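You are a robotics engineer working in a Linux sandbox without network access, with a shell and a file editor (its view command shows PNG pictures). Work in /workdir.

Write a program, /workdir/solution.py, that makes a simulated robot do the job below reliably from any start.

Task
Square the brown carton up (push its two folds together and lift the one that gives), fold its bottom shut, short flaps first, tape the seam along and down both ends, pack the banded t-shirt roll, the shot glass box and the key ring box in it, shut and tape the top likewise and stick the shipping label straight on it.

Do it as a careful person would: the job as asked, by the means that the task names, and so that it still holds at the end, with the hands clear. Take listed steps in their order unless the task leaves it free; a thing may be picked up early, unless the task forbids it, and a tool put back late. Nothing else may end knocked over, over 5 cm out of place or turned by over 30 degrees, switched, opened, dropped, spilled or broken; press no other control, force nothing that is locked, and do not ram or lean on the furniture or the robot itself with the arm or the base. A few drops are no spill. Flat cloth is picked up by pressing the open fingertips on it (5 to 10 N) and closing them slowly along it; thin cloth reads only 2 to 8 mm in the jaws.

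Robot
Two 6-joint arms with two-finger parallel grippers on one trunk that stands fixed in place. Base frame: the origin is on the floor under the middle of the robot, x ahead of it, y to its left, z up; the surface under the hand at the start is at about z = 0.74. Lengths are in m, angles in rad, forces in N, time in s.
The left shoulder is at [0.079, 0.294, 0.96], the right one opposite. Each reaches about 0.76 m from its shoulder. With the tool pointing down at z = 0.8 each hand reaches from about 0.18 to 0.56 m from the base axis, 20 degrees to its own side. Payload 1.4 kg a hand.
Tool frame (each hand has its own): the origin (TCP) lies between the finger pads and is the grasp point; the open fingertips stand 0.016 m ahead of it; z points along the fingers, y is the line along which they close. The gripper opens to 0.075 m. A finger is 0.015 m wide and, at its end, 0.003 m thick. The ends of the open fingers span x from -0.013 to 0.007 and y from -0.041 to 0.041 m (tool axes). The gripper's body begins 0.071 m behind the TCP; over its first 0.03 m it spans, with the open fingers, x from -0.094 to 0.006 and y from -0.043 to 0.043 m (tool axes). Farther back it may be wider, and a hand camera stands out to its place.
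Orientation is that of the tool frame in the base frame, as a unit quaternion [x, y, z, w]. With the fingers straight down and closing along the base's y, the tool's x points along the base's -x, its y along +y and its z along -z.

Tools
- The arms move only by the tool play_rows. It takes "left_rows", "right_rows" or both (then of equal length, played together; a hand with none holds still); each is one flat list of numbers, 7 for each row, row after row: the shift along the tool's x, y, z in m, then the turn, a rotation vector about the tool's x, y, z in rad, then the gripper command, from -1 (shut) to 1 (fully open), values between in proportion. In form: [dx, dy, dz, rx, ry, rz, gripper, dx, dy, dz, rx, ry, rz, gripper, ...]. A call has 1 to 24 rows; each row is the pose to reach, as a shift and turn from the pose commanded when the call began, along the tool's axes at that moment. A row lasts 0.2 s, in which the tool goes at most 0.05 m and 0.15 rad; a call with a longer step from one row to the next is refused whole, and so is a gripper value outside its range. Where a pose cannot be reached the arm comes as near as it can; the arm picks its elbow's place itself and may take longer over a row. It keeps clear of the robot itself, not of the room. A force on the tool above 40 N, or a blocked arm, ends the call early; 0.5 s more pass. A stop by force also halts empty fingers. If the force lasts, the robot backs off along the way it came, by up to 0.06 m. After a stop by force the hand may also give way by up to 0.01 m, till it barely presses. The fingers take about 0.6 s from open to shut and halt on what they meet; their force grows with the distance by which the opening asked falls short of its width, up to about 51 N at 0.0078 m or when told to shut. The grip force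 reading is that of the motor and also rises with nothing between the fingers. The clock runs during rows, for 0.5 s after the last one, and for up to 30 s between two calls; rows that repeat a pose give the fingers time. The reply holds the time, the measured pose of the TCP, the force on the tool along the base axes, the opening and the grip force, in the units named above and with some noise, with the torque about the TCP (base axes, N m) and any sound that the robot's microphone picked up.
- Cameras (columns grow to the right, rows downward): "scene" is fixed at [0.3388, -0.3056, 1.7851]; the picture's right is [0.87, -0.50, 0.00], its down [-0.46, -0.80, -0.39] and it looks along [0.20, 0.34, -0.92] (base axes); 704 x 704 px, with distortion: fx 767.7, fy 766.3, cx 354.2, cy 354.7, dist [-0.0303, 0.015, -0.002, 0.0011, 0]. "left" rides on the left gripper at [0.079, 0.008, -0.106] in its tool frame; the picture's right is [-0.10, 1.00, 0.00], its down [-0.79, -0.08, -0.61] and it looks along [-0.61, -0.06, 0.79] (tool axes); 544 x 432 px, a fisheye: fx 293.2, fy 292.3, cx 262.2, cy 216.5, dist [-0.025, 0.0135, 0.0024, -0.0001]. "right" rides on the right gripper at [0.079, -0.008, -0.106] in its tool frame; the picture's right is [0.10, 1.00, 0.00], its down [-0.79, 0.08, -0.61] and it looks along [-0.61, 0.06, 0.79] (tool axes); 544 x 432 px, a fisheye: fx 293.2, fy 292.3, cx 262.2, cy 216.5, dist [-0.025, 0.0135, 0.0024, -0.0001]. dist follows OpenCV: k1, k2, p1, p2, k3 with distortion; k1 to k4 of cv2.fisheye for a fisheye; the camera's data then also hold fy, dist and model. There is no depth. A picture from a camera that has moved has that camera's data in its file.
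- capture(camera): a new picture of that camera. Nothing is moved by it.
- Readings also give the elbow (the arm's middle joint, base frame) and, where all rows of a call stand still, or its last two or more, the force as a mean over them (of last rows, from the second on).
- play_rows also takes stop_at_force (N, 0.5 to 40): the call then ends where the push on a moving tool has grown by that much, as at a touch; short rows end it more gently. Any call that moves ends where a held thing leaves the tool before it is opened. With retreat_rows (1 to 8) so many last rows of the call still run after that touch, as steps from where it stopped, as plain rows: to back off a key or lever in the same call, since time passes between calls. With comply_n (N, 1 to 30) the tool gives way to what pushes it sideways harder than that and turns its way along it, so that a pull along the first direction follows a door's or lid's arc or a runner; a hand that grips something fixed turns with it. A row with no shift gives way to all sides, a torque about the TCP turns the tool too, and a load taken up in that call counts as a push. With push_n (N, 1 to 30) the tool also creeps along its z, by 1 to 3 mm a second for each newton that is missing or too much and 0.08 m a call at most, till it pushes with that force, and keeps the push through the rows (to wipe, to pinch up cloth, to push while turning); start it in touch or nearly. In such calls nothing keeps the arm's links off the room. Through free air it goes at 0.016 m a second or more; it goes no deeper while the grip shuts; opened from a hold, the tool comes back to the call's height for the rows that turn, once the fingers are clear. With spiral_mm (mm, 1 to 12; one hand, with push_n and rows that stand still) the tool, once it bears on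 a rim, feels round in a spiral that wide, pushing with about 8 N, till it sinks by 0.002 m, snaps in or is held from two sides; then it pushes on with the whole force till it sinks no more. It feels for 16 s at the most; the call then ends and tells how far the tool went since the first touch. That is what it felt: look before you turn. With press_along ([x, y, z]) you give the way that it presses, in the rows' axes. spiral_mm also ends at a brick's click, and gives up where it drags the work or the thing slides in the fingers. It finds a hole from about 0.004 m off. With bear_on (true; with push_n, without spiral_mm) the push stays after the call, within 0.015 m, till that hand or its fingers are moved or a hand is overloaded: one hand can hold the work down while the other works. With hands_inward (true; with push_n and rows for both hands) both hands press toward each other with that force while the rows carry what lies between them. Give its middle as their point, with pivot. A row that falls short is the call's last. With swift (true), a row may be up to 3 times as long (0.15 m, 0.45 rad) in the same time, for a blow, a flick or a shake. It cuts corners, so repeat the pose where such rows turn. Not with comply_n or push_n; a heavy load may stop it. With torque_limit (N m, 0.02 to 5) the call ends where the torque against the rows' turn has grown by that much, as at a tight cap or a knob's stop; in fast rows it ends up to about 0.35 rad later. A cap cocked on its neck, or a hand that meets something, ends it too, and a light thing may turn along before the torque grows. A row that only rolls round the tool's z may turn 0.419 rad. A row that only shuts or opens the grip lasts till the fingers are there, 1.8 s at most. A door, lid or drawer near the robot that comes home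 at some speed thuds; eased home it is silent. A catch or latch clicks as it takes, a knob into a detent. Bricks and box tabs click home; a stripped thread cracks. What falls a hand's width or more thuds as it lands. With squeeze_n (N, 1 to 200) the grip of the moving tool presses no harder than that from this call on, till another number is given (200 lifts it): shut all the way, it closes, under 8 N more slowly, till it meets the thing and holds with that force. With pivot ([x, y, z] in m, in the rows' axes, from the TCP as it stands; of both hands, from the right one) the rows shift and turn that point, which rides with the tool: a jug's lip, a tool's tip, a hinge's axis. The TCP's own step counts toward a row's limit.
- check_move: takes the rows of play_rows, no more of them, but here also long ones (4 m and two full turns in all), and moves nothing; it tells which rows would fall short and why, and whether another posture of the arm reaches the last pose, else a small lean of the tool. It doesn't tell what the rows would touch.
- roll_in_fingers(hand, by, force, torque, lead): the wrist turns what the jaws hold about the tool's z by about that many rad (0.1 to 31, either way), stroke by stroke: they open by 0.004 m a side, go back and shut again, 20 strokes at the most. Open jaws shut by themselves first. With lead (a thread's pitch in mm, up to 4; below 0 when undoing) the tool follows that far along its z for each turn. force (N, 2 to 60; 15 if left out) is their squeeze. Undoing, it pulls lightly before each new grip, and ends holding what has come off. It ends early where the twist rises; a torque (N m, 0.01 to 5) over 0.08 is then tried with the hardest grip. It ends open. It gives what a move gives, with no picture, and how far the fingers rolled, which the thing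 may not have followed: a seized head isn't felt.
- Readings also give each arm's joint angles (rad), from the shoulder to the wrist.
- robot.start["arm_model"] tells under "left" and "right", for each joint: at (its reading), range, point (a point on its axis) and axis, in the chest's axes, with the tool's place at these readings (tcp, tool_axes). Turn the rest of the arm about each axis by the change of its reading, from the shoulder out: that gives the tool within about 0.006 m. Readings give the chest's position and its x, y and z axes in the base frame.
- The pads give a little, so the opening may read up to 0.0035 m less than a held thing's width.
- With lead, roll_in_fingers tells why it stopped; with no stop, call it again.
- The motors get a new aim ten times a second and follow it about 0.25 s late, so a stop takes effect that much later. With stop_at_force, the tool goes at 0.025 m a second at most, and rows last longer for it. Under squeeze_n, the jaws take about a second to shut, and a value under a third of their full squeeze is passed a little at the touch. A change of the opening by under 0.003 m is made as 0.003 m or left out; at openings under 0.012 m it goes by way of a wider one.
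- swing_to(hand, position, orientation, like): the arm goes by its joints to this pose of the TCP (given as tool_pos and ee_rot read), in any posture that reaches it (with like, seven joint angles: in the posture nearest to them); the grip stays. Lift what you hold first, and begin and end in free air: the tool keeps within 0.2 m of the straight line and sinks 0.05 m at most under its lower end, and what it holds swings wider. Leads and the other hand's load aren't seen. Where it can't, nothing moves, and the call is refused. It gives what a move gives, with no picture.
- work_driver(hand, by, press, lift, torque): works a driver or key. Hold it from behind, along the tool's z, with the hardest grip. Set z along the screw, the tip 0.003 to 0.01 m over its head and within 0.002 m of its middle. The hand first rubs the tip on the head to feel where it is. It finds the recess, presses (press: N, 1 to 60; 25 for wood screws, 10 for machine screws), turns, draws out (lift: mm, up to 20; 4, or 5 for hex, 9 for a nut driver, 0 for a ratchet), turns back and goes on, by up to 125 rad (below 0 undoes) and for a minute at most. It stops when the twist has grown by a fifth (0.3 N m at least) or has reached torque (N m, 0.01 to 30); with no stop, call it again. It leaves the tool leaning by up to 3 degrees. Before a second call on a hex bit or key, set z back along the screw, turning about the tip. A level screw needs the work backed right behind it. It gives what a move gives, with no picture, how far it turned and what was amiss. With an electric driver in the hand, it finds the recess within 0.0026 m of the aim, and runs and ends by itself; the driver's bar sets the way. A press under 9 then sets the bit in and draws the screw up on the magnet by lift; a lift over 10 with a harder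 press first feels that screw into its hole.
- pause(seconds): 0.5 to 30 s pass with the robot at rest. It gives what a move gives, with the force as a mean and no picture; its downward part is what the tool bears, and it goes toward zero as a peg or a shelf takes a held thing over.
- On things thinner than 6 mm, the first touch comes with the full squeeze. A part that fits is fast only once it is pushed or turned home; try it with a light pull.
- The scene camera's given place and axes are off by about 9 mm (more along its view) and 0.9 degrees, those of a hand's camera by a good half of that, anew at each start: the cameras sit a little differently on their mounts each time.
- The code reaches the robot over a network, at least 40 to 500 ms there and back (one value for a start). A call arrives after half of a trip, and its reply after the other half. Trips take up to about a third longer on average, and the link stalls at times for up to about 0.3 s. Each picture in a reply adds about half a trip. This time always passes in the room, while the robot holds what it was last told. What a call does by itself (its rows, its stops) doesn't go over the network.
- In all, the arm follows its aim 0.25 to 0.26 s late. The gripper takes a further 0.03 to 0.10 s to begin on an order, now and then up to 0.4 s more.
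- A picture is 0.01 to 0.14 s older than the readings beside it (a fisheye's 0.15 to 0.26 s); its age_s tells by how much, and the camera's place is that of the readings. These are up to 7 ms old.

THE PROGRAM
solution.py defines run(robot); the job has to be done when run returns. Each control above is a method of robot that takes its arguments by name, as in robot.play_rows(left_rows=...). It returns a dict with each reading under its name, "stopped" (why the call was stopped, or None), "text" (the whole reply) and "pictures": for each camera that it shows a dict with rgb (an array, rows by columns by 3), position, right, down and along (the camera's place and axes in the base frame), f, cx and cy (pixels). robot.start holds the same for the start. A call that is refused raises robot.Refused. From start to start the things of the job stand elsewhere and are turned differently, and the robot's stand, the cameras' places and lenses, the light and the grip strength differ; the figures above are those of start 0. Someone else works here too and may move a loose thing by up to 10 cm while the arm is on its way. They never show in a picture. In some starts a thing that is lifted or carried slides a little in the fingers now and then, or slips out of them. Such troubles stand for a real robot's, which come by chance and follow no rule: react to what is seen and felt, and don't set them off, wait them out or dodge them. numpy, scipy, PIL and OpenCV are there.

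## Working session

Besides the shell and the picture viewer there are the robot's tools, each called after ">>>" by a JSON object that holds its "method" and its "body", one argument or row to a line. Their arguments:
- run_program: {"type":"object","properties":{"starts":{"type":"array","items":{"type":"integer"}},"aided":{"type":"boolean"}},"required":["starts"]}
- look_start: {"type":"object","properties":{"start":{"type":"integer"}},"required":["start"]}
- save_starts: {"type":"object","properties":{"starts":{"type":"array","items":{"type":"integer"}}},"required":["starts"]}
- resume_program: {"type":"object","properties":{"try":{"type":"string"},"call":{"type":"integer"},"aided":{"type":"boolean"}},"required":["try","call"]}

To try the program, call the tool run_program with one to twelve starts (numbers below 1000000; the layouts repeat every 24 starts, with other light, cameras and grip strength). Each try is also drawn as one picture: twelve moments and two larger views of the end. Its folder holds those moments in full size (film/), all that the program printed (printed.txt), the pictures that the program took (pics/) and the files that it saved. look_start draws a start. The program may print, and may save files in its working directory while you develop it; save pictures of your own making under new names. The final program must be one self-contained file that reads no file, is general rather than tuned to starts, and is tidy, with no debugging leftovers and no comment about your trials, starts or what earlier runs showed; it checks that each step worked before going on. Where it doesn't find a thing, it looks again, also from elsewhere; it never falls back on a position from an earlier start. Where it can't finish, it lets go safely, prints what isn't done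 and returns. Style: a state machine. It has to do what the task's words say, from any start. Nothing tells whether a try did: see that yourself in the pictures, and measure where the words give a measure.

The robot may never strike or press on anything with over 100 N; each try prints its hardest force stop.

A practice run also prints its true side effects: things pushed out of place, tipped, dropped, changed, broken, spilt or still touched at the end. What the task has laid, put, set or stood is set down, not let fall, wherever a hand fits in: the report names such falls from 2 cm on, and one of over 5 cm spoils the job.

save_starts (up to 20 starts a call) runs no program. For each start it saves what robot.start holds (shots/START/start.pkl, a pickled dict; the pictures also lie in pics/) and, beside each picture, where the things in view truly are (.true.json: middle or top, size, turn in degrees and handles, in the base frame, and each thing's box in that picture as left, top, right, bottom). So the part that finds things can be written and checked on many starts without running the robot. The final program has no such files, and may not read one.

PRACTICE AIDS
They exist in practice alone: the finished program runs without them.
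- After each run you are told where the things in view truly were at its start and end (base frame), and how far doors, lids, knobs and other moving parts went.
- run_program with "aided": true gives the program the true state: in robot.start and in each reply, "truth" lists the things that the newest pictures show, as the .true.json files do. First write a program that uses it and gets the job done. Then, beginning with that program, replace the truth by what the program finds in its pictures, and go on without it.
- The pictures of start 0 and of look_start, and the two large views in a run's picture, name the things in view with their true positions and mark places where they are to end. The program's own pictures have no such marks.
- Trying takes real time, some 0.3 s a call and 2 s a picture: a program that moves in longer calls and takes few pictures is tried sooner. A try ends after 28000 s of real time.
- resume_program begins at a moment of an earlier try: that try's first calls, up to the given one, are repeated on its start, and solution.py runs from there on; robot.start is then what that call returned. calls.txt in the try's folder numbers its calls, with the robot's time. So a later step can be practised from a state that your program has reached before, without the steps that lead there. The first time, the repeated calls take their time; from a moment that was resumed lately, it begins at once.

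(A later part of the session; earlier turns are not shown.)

```bash
cd /workdir; wc -l src/*
```

```text
   138 src/1_geometry.py
   360 src/2_arms.py
    94 src/3_things.py
    74 src/4_camera.py
   177 src/5_eyes.py
   189 src/5_eyes_carton.py
   128 src/6_calibration.py
   188 src/7_bench.py
   760 src/8_job.py
  2108 total
```

```bash
cd /workdir; cat src/8_job.py | head -520
```

```text
# ---------------------------------------------------------------------------------------------------- poses for steps

# Joint angles at which a hand's camera sees the table from many sides.
CALIBRATION_POSTURES = np.array([(-0.1, -0.8, 2.3, 0.7, 1.4, -1.3), (1.2, 0.6, 1.6, 1.0, 2.2, -1.2), (1.1, 0.6, 1.8, 0.7, 2.7, -0.7),
                                 (0.7, 0.4, 1.3, 1.0, 2.0, 1.0), (0.6, 0.6, 1.5, 0.8, 1.2, 1.4), (0.1, 0.0, 2.7, -0.6, 0.7, 1.1),
                                 (0.0, 0.5, 1.8, 1.2, 0.8, 1.5), (-0.5, 0.8, 1.4, 1.3, 0.8, 0.5)])
LATCH_SPOT, TAPE_SPOT = (0.37, 0.06, 73), (0.43, 0.012, 23)
FLATS = [lying(*spot, FLAT_SHEAR) for spot in grid(np.arange(0.42, 0.471, 0.01), np.arange(-0.04, 0.121, 0.02), range(60, 86, 5))]
CARTON_AREA = [box(level(x, y, TABLE, yaw), [-0.11, -0.08, 0], [0.11, 0.08, 0.25]) for x, y, yaw in (LATCH_SPOT, TAPE_SPOT, (0.36, 0.04, 5))]
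SPADE_JAWS, HOLD_JAWS = 0.05, 0.07

# The carton's way while it is turned over: the place and yaw of the axis, the turn about it and the left hand's slope.
ROLL_WAY = np.array([(0.40, -0.03, 0.94, 20, 0, 10), (0.38, -0.03, 0.99, 16, 45, 3), (0.37, -0.01, 1.02, 12, 90, 3),
                     (0.39, 0.02, 0.98, 4, 135, -14), (0.37, 0.04, 0.91, 5, 180, -20), (0.36, 0.04, 0.835, 5, 180, -33)])


def top_grip(height, lean=0, flip=0, tilt=0, along=0.0):
    """The grip on a good from above, across its width, in the good's frame."""
    return pose([along, 0, height], rot(UP, flip) @ rot(X, tilt) @ rot(Y, lean) @ DOWN)


def packing_grip(good, flip):
    return top_grip(good.grip_height, 7, flip) @ pose([0.008, 0, 0])


def carry_grip(lean):
    """The grip on the gun's handle that reaches it wherever it lies, in the gun's frame."""
    return pose([0.03, 0, -0.004], axes_zx([sin(lean), 0, -cos(lean)], -X))


def crease_frame(carton):
    """The frame on the table under the crease that the right wall turns about: x to the far end, y to the left fold."""
    crease = apply(carton.frame, [-HALF_LONG + HALF_WIDE * sin(carton.shear), 0, 0])
    return level(crease[0], crease[1], TABLE, yaw_of(carton.frame) - 90)


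def pin_pose(C, x, z, lean=22):
    """The shut left fingers at the near edge of the lowest flap."""
    return C @ tip([x, 0.11, z], axes_zx([sin(lean), 0, -cos(lean)], Y))


def spade_pose(C, angle, radius=None, along=-0.07):
    """The right hand's lower finger under the right wall, when that has risen by the angle."""
    radius = radius or max(0.136 - 0.0004 * angle, 0.128)
    place = [along, -radius * cos(angle) - 0.002 * sin(angle), 0.001 + radius * sin(angle)]
    axes = rot(UP, max(-15 - yaw_of(C), 0) * cos(angle / 2) ** 2) @ axes_zx([0, 1.4, -1], -X)
    return C @ tip(place, axes, FINGERTIP - np.sign(axes[2, 1]) * SPADE_JAWS / 2 * Y)


def pinch_pose(flap, along, lean, flip, depth=0.062, askew=0):
    """The pinch on a flap's free edge."""
    return flap @ pose([along, 0, depth], rot(X, askew) @ axes_zy([sin(lean), 0, -cos(lean)], flip * Y))


def on_flap(carton, k, angle, along, radius=0.058, off=0.004):
    """The place just outside a flap that is folded in by the angle."""
    return apply(carton.flap(k, angle), [along, -off, radius])


def flap_push(carton, k, angle, force):
    """A push that folds a flap, kept steep so that it does not shove the carton away."""
    return force * (0.6 * cos(angle) * carton.hinge(k)[:3, 1] - UP)


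def hold_pose(S, place, across, pitch):
    """The open right fingers astride the seam, in the frame S of the carton's top."""
    axes = axes_zx([cos(across) * cos(pitch), sin(across) * cos(pitch), -sin(pitch)], -heading(across))
    return S @ tip(place, axes, FINGERTIP + 0.007 * X)


def gun_pose(S, s, z, slope, y=0.0, lean=0):
    """The gun with its roller at (s, y, z) in the frame S of the carton's top, its handle raised by the slope and leaning to +y."""
    x_axis, y_axis = -X * cos(slope) - UP * sin(slope), -X * sin(slope) + UP * cos(slope)
    return S @ tip([s, y, z], rot(X, -lean) @ np.column_stack([x_axis, y_axis, np.cross(x_axis, y_axis)]), ROLLER)


def label_spot(carton):
    """The frame in which the label is to lie: along the carton's top, a little beside the seam."""
    return raised(carton.frame, HALF_HIGH) @ pose([0, 0.022, 0])


def wiper_pose(S, s, y, z=0.0):
    return S @ tip([s, y, z], axes_zx([-0.1, -0.7, -1], Y))


def nip_pose(L, place, pitch, askew, flip, jaws=0.0):
    """The tip of the lower finger at a place in a label's frame, with the jaws one above the other."""
    return L @ tip(place, rot(Y, pitch) @ axes_zy(heading(askew), flip * UP), FINGERTIP - flip * jaws / 2 * Y)


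# --------------------------------------------------------------------------------------------------------------- job

class Job(Bench):
    """The state machine. Each state looks at how things stand, does one step, checks it and names the next state."""

    TRIES = 4
    STEPS = ("square the carton up", "fold and tape the bottom", "pack the goods", "fold and tape the top",
             "put the tape gun back", "stick the label on")
    AFTER_SETBACK = {"prise": "place_flat", "square_up": "place_flat", "stand_up": "place_flat", "fold_short": "close", "latch": "close",
                     "shut_long": "close", "tape": "close"}

    def __init__(self, robot):
        super().__init__(robot)
        self.state, self.steps_done, self.setbacks = "calibrate", 0, Counter()
        self.gun_home = self.gun_stand = self.opening_area = None
        self.to_park, self.to_pack = list(GOODS), list(GOODS)

    def run(self):
        while self.state:
            try:
                self.step()
            except Trouble as trouble:
                print(f"{self.state}: {trouble}")
                self.let_go()
                key = (self.state, self.steps_done, len(self.to_park), len(self.to_pack))
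                self.setbacks[key] += 1
                if self.setbacks[key] >= self.TRIES:
                    print("Not done: " + "; ".join(self.STEPS[self.steps_done:]))
                    return
                self.state = self.AFTER_SETBACK.get(self.state, self.state)

    def step(self):
        if self.left.held or self.right.held:
            raise Trouble("a hand is not free")
        self.state = getattr(self, self.state)()

    def calibrate(self):
        """Works out how far the arms and cameras are off, from how the hands' cameras see the things on the table."""
        for arm in self.arms:
            self.rest(arm, 55)
        scene, hand_views = self.eyes.scene(), []
        places = {name: T for name in LOOKS if (T := find_thing(scene, name)) is not None}
        if flat := find_flat(scene):
            places[CARTON] = level(*flat.frame[:3, 3], yaw_of(flat.frame))
        for arm in self.arms:
            for T in Links(arm.side).forward(CALIBRATION_POSTURES)[0]:
                self.travel(arm, T, 0.0, 0.015)
                arm.move(T, hold=1)
                view = self.eyes.hand(arm)
                hand_views.append((arm.side, arm.read, view))
            self.rest(arm, 55)
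        marks, after = landmarks(scene, places), self.eyes.scene()
        unmoved = [(middle, look) for middle, look in marks if look.likeness(after, look.points + middle * [1, 1, 0]) > 0.85]
        if len(unmoved) < max(len(marks) - 2, 5):
            raise Trouble("the things have moved meanwhile")
        self.eyes.calibration = calibrated(scene, unmoved, hand_views)
        for arm in self.arms:
            arm.adopt(self.eyes.calibration.links[arm.side])
        return "survey"

    def survey(self):
        """Finds all things, maps the clutter, and picks the places for opening the carton and for the tape gun."""
        for arm in self.arms:
            self.rest(arm, 55)
        table, view = grid(np.linspace(0.22, 0.72, 11), np.linspace(-0.42, 0.52, 19), [TABLE + 0.02]), self.eyes.scene()
        carton, places = find_flat(view) or self.search(CARTON, find_flat, table[np.abs(table[:, 1] - 0.05) < 0.2]), {}
        for name in LOOKS:
            places[name] = find_thing(view, name)
            if places[name] is None:
                side = 1 if name == GUN or (name in GOODS and GOODS[name].hand == "left") else -1
                places[name] = self.search(name, lambda other: find_thing(other, name), table[side * table[:, 1] > 0])
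        self.carton, self.places, self.gun_home = carton, places, places[GUN]
        corners = ((self.left, 0.55, 0.44), (self.left, 0.3, 0.36), (self.right, 0.3, -0.36))
        self.clutter = clutter_map([view, *(self.peer(arm, np.array([x, y, TABLE])) for arm, x, y in corners)], self.room().boxes)
        grips = [[TAPE_GRIP], [carry_grip(lean) for lean in (15, 25, 35)]]
        spots = grid(np.arange(0.34, 0.59, 0.015), np.arange(0.15, 0.37, 0.015), np.arange(50, 101, 10))
        self.gun_stand = self.free_spot(GUN, spots, level(0.47, 0.26, GUN_HEIGHT, 70), self.left, grips, Room(CARTON_AREA, self.clutter))
        flat = max(FLATS, key=lambda flat: self.opening_room(flat, self.room(CARTON, *GOODS)))
        self.opening_area = [flat.boxes()[0], box(crease_frame(flat), [-0.09, -0.27, 0], [0.05, 0, 0.02])]
        return "park"

    def park(self):
        """Moves the next good out of the area that the carton and the gun need."""
        if not self.to_park:
            return "place_flat"
        name = self.to_park[0]
        good = GOODS[name]
        arm, tool, packing = getattr(self, good.hand), hand_balls(jaws_for(name)), [packing_grip(good, flip) for flip in (0, 180)]
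        room = Room(self.room(name).boxes + CARTON_AREA + self.opening_area + thing_boxes(GUN, self.gun_stand), self.clutter)

        def grip_for(place):
            def poses(*option):
                return [backed(place @ top_grip(good.grip_height, *option), back) for back in (0, 0.065)]

            options = itertools.product(range(-50, 51, 10), (0, 180), (0, -10, 10, -18, 18), (0, -0.022, 0.022))
            return top_grip(good.grip_height, *choose(arm, poses, options, self.room(name), tool,
                                                      lambda lean, flip, tilt, along: 0.004 * abs(lean) + 0.012 * abs(tilt) + 4 * abs(along)))

        place = self.find(name)
        packable = max(ease(arm, [place @ grip, raised(place @ grip, 0.07)], room, tool) for grip in packing) > 0.15
        if not packable or room.distances(box_points(thing_boxes(name, place)[0], 4)).min() < 0.025:
            grip = self.pick_up(name, arm, grip_for)
            spots = grid(np.arange(0.24, 0.62, 0.02), arm.side * np.arange(0.18, 0.6, 0.02), np.arange(-180, 180, 15))
            liked = level(0.27, arm.side * 0.32, TABLE, 0 if grip[0, 0] < 0 else 180)
            self.set_down(arm, self.free_spot(name, spots, liked, arm, [[grip], packing], room))
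        self.to_park.pop(0)
        return "park"

    def opening_room(self, flat, room):
        """How much room the hands and the walls have if the flat carton is opened where it is (1 for a comfortable amount)."""
        C = crease_frame(flat)
        pins = [pin_pose(C, -0.139, 0.025, 33), pin_pose(C, -0.12, -0.012)]
        spades = [spade_pose(C, 0, 0.172), spade_pose(C, 5, 0.18), spade_pose(C, 5, 0.175, -0.03), spade_pose(C, 140, along=-0.03)]
        hand = room.clearances(self.right, self.right.solve(spades)[0], hand_balls(SPADE_JAWS))[:, 1 + len(STAND):].min()
        walls = np.vstack([box_points(flat.boxes()[0], 8), apply(C, grid(np.linspace(-0.125, 0.125, 8), [0.26], [0.05]))])
        return min(self.left.reach(pins).min() / 0.2, self.right.reach(spades).min() / 0.2, hand / 0.02 + 0.5, room.distances(walls).min() / 0.025)

    def slide_flat(self, goal):
        """One stroke of two pressing fingertips that takes the flat carton toward a goal, by 50 degrees at most."""
        yaw = yaw_of(self.carton.frame)
        turn = wrapped(yaw_of(goal) - yaw)
        stroke = turn / np.ceil(max(abs(turn), 1) / 50)
        start, end = level(*self.carton.frame[:2, 3], TABLE, yaw), level(*goal[:2, 3], TABLE, yaw + stroke)
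        room, outline = self.room(CARTON), grid(np.linspace(-0.18, 0.18, 9), np.linspace(-0.125, 0.125, 7), [0.005])

        def way_by(dx, dy, late):
            middle = level(*(start[:2, 3] + end[:2, 3]) / 2 + [dx, dy], TABLE, yaw + late * stroke)
            last = end if stroke == turn else moved(end, [dx, dy, 0])
            return [blend(A, B, t) for A, B in ((start, middle), (middle, last)) for t in (0.34, 0.67, 1)]

        def cost(option):
            points = np.array([apply(T, outline) for T in way_by(*option)])
            clear = np.minimum(room.distances(points).min((1, 2)), points[..., 0].min(1) - 0.165)
            return np.hypot(*option[:2]) + 0.02 * abs(option[2] - 0.5) + 5 * np.maximum(0.012 - clear, 0).sum()

        way = way_by(*min(itertools.product((0, -0.02, 0.02, 0.04), np.arange(-0.06, 0.061, 0.02), (0.5, 0.1, 0.9)), key=cost))

        def finger_way(arm):
            spot = rot(UP, 90 - yaw - stroke / 2) @ [arm.side * 0.105, 0, 0]

            def poses(lean):
                return [tip(apply(T, spot), axes_zx([sin(lean), -0.25 * arm.side, -cos(lean)], -X)) for T in (start, *way)]

            return poses(*choose(arm, poses, grid(range(-10, 41, 5)), room, hand_balls(0), lambda lean: 0.004 * abs(lean)))

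        fingers = {arm: finger_way(arm) for arm in self.arms}
        for arm, poses in fingers.items():
            self.travel(arm, raised(poses[0], 0.045), 0.0)
        self.rig.go({arm: [raised(poses[0], 0.006)] * 2 for arm, poses in fingers.items()}, step=0.008, hold=1,
                    push=dict.fromkeys(self.arms, [ORIGIN, -5 * UP]))
        self.rig.go({arm: [raised(T, arm.at[2, 3] - T[2, 3]) for T in poses[1:]] for arm, poses in fingers.items()}, step=0.012, hold=1,
                    push={arm: 2 * unit(np.diff(np.array(poses)[:, :3, 3], axis=0) + 1e-6) - 5 * UP for arm, poses in fingers.items()})
        self.rig.go({arm: [arm.at, raised(arm.at, 0.045)] for arm in self.arms}, step=0.02, push=dict.fromkeys(self.arms, ORIGIN))
        self.carton = lying(*way[-1][:2, 3], yaw_of(way[-1]), FLAT_SHEAR)

    def place_flat(self):
        """Slides the flat carton to where it can be opened, with its bottom end toward the robot."""
        for _ in range(8):
            carton = self.find_carton()
            if carton.standing:
                return "fetch_gun"
            if carton.shear < 78:
                return "square_up" if carton.shear > 15 else "stand_up"
            now, *rooms = np.minimum([self.opening_room(flat, self.room(CARTON)) for flat in (carton, *FLATS)], 1.3)
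            note("opening room", now, max(rooms))
            if now > min(max(rooms) - 0.35, 0.8) and 53 < yaw_of(carton.frame) < 92:
                return "prise"
            self.slide_flat(FLATS[np.argmax([room - np.dot(apart(flat.frame, carton.frame), (1, 0.003)) for flat, room in zip(FLATS, rooms)])].frame)
        raise Trouble("the flat carton does not follow the fingers")

    def prise(self):
        """Pins the lowest flap by the ledge that juts out, then pushes the right fold toward the left one and lifts it."""
        left, right, C = self.left, self.right, crease_frame(self.carton)
        feel = {left: pin_pose(C, -0.139, 0), right: spade_pose(C, 0, 0.172)}
        for arm, jaws in zip(self.arms, (0.0, SPADE_JAWS)):
            self.travel(arm, raised(feel[arm], 0.025), jaws, 0.015)
        self.rig.go({arm: raised(T, -0.007) for arm, T in feel.items()}, step=0.005, hold=1)
        floor = {arm: arm.at[2, 3] - T[2, 3] for arm, T in feel.items()}
        hover = {left: raised(feel[left], floor[left] + 0.004), right: raised(feel[right], floor[right] + 0.002)}
        self.rig.go(hover, step=0.005)
        for arm, T in hover.items():
            arm.settle(T, 2)
        left.move(moved(left.goal, 0.018 * C[:3, 0]), step=0.003)
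        note("slid", left.at[2, 3] - feel[left][2, 3] - floor[left])
        ledge = moved(left.goal, 0.003 * C[:3, 0] - 0.005 * UP)
        left.move([ledge, ledge], [ORIGIN, 3 * C[:3, 0] - 12 * UP], step=0.003, hold=1)
        note("ledge", left.at[2, 3] - feel[left][2, 3] - floor[left], list(floor.values()), apply(inv(C) @ left.at, FINGERTIP))
        if left.at[2, 3] - feel[left][2, 3] - floor[left] > 0.0048:
            raise Trouble("the fingers have missed the ledge")

        def spade(angle):
            return raised(spade_pose(C, angle), (floor[right] + 0.001) * cos(angle))

        right.move(spade(0), step=0.004)
        right.move([spade(a) for a in range(2, 25, 2)])
        note("lag", right.at[:3, 3] - right.goal[:3, 3])
        if right.goal[2, 3] - right.at[2, 3] < 0.007:
            raise Trouble("the fold rises without the walls opening")
        right.move([spade(a) for a in range(26, 47, 2)], hold=2)
        check("up")
        right.move([spade(a) for a in range(40, 4, -5)] + [spade_pose(C, 5, 0.18)], step=0.02)
        self.unpin()
        self.carton = lying(*apply(C, [0.005, HALF_LONG - HALF_WIDE * sin(77), 0])[:2], yaw_of(C) + 90, 77.0)
        check("prised")
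        return "square_up"

    def unpin(self):
        self.left.move([self.left.at, raised(backed(self.left.at, 0.03), 0.005)], ORIGIN, step=0.01)

    def square_up(self):
        """Pins the lowest flap further in and takes the walls well past square, from where they spring back to it."""
        left, right, C = self.left, self.right, crease_frame(self.carton)
        risen = np.clip(82 - self.carton.shear, 3, 50)

        def spade(angle, radius=None):
            return spade_pose(C, angle, radius, -0.03)

        self.travel(left, pin_pose(C, -0.139, 0.025, 33), 0.0, 0.015)
        self.travel(right, spade(risen, 0.177), SPADE_JAWS, 0.015)
        pin = pin_pose(C, -0.111, 0, 33)
        left.move([pin_pose(C, -0.135, 0.013, 33), raised(pin, 0.013), pin, pin], [ORIGIN] * 3 + [-15 * UP], step=0.005, hold=1)
        note("pin", left.at[2, 3] - pin[2, 3])
        right.move(spade(risen), step=0.01)
        right.move([spade(a) for a in np.linspace(risen, 140, 30)], hold=4)
        check("over")
        right.move([spade(a) for a in range(135, 54, -10)] + [spade(45, 0.16)])
        self.unpin()
        self.carton = lying(*apply(C, [0, HALF_LONG, 0])[:2], yaw_of(C) + 90, 4.0)
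        if abs(self.find_carton().shear) > 15:
            raise Trouble("the carton has not stayed square")
        return "stand_up"

    def stand_up(self):
        """Takes the tube by its upper bottom flap and stands it up, bottom upward."""
        right, carton = self.right, self.carton
        goal = carton.at(level(*LATCH_SPOT[:2], TABLE + 0.125, LATCH_SPOT[2]))

        def way(along, lean, flip, askew):
            poses = []
            for t, lift in ((0, 0), (0, 0.06), (0.25, 0.075), (0.5, 0.075), (0.75, 0.06), (1, 0.03), (1, 0)):
                flap = carton.at(raised(blend(carton.frame, goal.frame, t), lift)).flap(3, 0)
                poses.append(pinch_pose(flap, along, lean, flip, 0.054, askew + t * (5 - askew)))
            return [backed(poses[0], 0.055), *poses, backed(poses[-1], 0.05)]

        options = itertools.product(np.arange(-0.025, 0.051, 0.0125), range(20, 51, 5), (1, -1), (10, 14, 18, 22))
        best = choose(right, way, options, self.room(CARTON), hand_balls(0.02),
                      lambda along, lean, flip, askew: 2 * abs(along) + 0.002 * lean + 0.012 * askew)
        note("stand", best)
        before, grip, *lifted, down, after = way(*best)
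        self.rest(self.left)
        self.travel(right, before, 0.06, 0.015)
        right.move(grip, step=0.015)
        if right.grip(0) < 0.0012:
            raise Trouble("the flap is not in the jaws")
        right.move(lifted, step=0.025, turn=5)
        right.move(down, step=0.01, hold=1)
        right.grip(0.04)
        right.move(after)
        self.carton = goal
        if not self.find_carton().standing:
            raise Trouble("the carton does not stand")
        self.steps_done = 1
        return "fetch_gun"

    def move_gun(self, goal):
        """Carries the gun to a place, with a change of grip on the way if no one grip suits both ends."""
        left, room, grips = self.left, self.room(GUN), [carry_grip(lean) for lean in range(0, 61, 5)]

        def eases(place):
            poses = [[T, backed(T, 0.065), raised(T, 0.06)] for T in place @ grips]
            return np.minimum(ease(left, poses, room, hand_balls(0.03)), 0.35) - 0.002 * np.arange(len(grips))

        for _ in range(4):
            place, stop = self.find(GUN), goal
            if near(place, goal, 0.02, 8):
                return
            here, there = eases(place), eases(goal)
            if np.minimum(here, there).max() < min(0.2, here.max() - 0.05, there.max() - 0.05):
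                spots = grid(np.arange(0.42, 0.6, 0.015), np.arange(0.2, 0.37, 0.015), np.arange(0, 71, 10))
                stop = self.free_spot(GUN, spots, blend(place, goal, 0.5), left, [[grips[np.argmax(end)]] for end in (here, there)], room)
            self.pick_up(GUN, left, lambda T: grips[np.argmax(np.minimum(eases(T), eases(stop)))])
            self.set_down(left, stop)
        raise Trouble("the tape gun does not get to its place")

    def fetch_gun(self):
        """Lays the tape gun where the left hand can take it the way that taping needs."""
        self.move_gun(self.gun_stand)
        return "close"

    def close(self):
        """Looks how far the flaps at the upper end are folded."""
        short = min(self.find_carton().flaps[k] for k in SHORT_FLAPS)
        return "fold_short" if short < 40 else "latch" if short < 75 else "shut_long"

    def at_spot(self, spot):
        return near(self.carton.frame, level(spot[0], spot[1], self.carton.frame[2, 3], spot[2]), 0.016, 4.5)

    def fold(self, arm, k, spot, angle=None):
        """Pinches a flap, slides the carton by it to a spot, and breaks its crease by bending it to the angle."""
        here = self.carton
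        there = here if self.at_spot(spot) else here.at(level(spot[0], spot[1], here.frame[2, 3], spot[2]))
        now = here.flaps[k]
        last = now if angle is None else angle

        def poses(*option):
            first, *later = (pinch_pose(flap, *option) for flap in (here.flap(k), there.flap(k), there.flap(k, last)))
            return [backed(first, 0.045), first, *later]

        span = 0.08 if k in LONG_FLAPS else 0.03
        options = list(itertools.product(np.linspace(-span, span, 5), range(-50, 51, 10), (1, -1)))
        if k in LONG_FLAPS and angle:
            options = [(-0.093, lean, 1) for lean in (54, 58, 62, 66, 70)]
        options = [option for option in options if arm.reach(poses(*option)[:2]).min() > 0.08]
        if not options:
            raise Trouble(f"the {arm.name} hand cannot reach the flap")
        room = Room(self.room(CARTON).boxes + there.boxes(k), self.clutter)
        grip = choose(arm, lambda *o: poses(*o)[2:], options, room, hand_balls(0.004), lambda along, lean, flip: 0.001 * abs(lean) + 0.5 * abs(along))
        note("fold", arm.name, k, grip)
        self.rest(arm.other)
        self.travel(arm, poses(*grip)[0], 0.05, 0.015)
        arm.move(poses(*grip)[1], step=0.02)
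        if arm.grip(0) < 0.0012:
            raise Trouble("the flap is not in the jaws")
        if there is not here:
            way = [raised(pinch_pose(here.at(blend(here.frame, there.frame, t)).flap(k), *grip), 0.004) for t in (0.25, 0.5, 0.75, 1)]
            arm.move(way, step=0.02, turn=4.5)
            arm.settle(way[-1])
            self.carton = there
        if angle is not None:
            arm.move([pinch_pose(there.flap(k, a), *grip) for a in np.linspace(now, angle, 9)[1:]], hold=2)
            last = max(now, angle / 2)
            arm.move([pinch_pose(there.flap(k, a), *grip) for a in np.linspace(angle, last, 4)[1:]])
        arm.grip(0.04)
        arm.move(backed(pinch_pose(there.flap(k, last), *grip), 0.05))
        self.carton = there.folded(k, last)
        self.find_carton()

    def fold_short(self):
        """Breaks the creases of the short flaps and sweeps both in past square, so that they stay half shut."""
        for k in SHORT_FLAPS:
            if self.carton.flaps[k] < 15:
                self.fold(self.left, k, LATCH_SPOT, 50)
        if not self.at_spot(LATCH_SPOT):
            self.fold(self.right, 3, LATCH_SPOT)
        carton = self.carton
        if min(carton.flaps[k] for k in SHORT_FLAPS) < 12:
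            raise Trouble("a short flap's crease has not given")

        def fingers(arm, angles):
            s, k = arm.side, 0 if arm is self.left else 2
            axes = [rot(X, -7.5 - 2.5 * s) @ axes_zx([-s * sin(22 - 0.07 * a), 0, -cos(22 - 0.07 * a)], Y) for a in angles]
            return [tip(on_flap(carton, k, a, 0.025 * s), carton.frame[:3, :3] @ R) for a, R in zip(angles, axes)]

        for arm in self.arms:
            self.travel(arm, fingers(arm, [5])[0], 0.0, 0.012)
        self.rig.go({arm: fingers(arm, range(10, 106, 5)) for arm in self.arms}, hold=2)
        check("swept")
        self.rig.go({arm: fingers(arm, range(95, 34, -10)) for arm in self.arms})
        self.carton = carton.folded(0, 53).folded(2, 53)
        if min(self.find_carton().flaps[k] for k in SHORT_FLAPS) < 40:
            raise Trouble("a short flap has sprung back")
        return "latch"

    def latch(self):
        """Holds both short flaps down with the left fingers while the first long flap is folded over their edges."""
        left, right, carton, F = self.left, self.right, self.carton, self.carton.frame

        def skid(height):
            return F @ tip([-0.058, -0.028, 0.047 + height], axes_zx([-cos(47), 0, -sin(47)], UP), FINGERTIP - 0.013 * X)

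        def pinch(angle):
            return pinch_pose(carton.flap(1, angle), 0.085, -68, -1)

        def finger(angle):
            return tip(on_flap(carton, 1, angle, -0.04), F[:3, :3] @ axes_zx([-0.5, -0.6, -1], Y))

        self.rest(right)
        self.travel(left, skid(0.06), 0.0, 0.012)
        left.load = Load(point=np.array([-0.05, 0, -0.025]))
        left.move([skid(0.04), skid(0.02), skid(-0.008)], [ORIGIN, -3 * UP, -5 * UP], step=0.008)
        self.carton = carton.folded(0, 90).folded(2, 90)
        check("skid")
        now = carton.flaps[1]
        self.travel(right, raised(backed(pinch(now), 0.01), 0.035), 0.05, 0.012)
        right.move(pinch(now), step=0.02)
        if right.grip(0) < 0.0012:
            raise Trouble("the flap is not in the jaws")
        right.move([pinch(a) for a in np.linspace(now, 72, 12)[1:]], hold=2)
        self.carton = self.carton.folded(1, 70)
        check("bent")
        left.move(skid(0.075), ORIGIN, step=0.02)
        left.load = Load()
        self.travel(left, raised(finger(70), 0.025), 0.0, 0.012)
        left.move([finger(72)] * 2, [ORIGIN, flap_push(carton, 1, 72, 5)], step=0.008)
        check("finger")
        right.grip(0.016)
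        right.move(backed(pinch(72), 0.045), step=0.02)
        left.move([finger(80), finger(90)], [flap_push(carton, 1, 80, 6), -7 * UP], step=0.008, hold=2)
        check("pressed")
        left.move([finger(a) for a in (80, 60, 40, 25)], ORIGIN)
        self.carton = self.carton.folded(1, 40).folded(0, 86).folded(2, 86)
        if min(self.find_carton().flaps[k] for k in SHORT_FLAPS) < 75:
            raise Trouble("a short flap has not stayed under the long one")
        return "shut_long"

    def shut_long(self):
        """Folds both long flaps down and holds them with the right fingers astride the seam."""
        self.find(GUN)
        self.find_carton()
        if not self.at_spot(TAPE_SPOT):
            self.fold(self.right, 3, TAPE_SPOT)
        if self.carton.flaps[3] < (30 if self.to_pack else 22):
            self.fold(self.right, 3, TAPE_SPOT, 77 if self.to_pack else 65)
        left, right, carton, F = self.left, self.right, self.carton, self.carton.frame

        def finger(angle):
            return tip(on_flap(carton, 1, angle, 0.055, 0.06), F[:3, :3] @ axes_zx([0.4, -0.9, -1], Y))

        def fork(angle):
            return hold_pose(F, apply(inv(F), on_flap(carton, 3, angle, 0.067, 0.056)) + heading(145) * HOLD_JAWS / 2, 55, 42)

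        self.rest(right)
        self.travel(left, moved(finger(carton.flaps[1] - 15), 0.01 * F[:3, 1]), 0.0, 0.015)
        self.travel(right, raised(fork(carton.flaps[3] - 10), 0.04), HOLD_JAWS, 0.015)
        right.move(fork(carton.flaps[3] - 10), step=0.02)
        steps = (((38, 0), (30, 0)), ((50, 2), (40, 1.5)), ((60, 3), (46, 2.5)), ((75, 4.5), (46, 2.5)), ((90, 7), (46, 2.5)),
                 ((90, 7), (60, 3.5)), ((90, 7), (75, 4.5)), ((90, 7), (90, 7)))
        self.rig.go({left: [finger(a) for (a, _), _ in steps], right: [fork(a) for _, (a, _) in steps]}, step=0.006,
                    push={left: [flap_push(carton, 1, *step) for step, _ in steps], right: [flap_push(carton, 3, *step) for _, step in steps]})
        check("shut")
```

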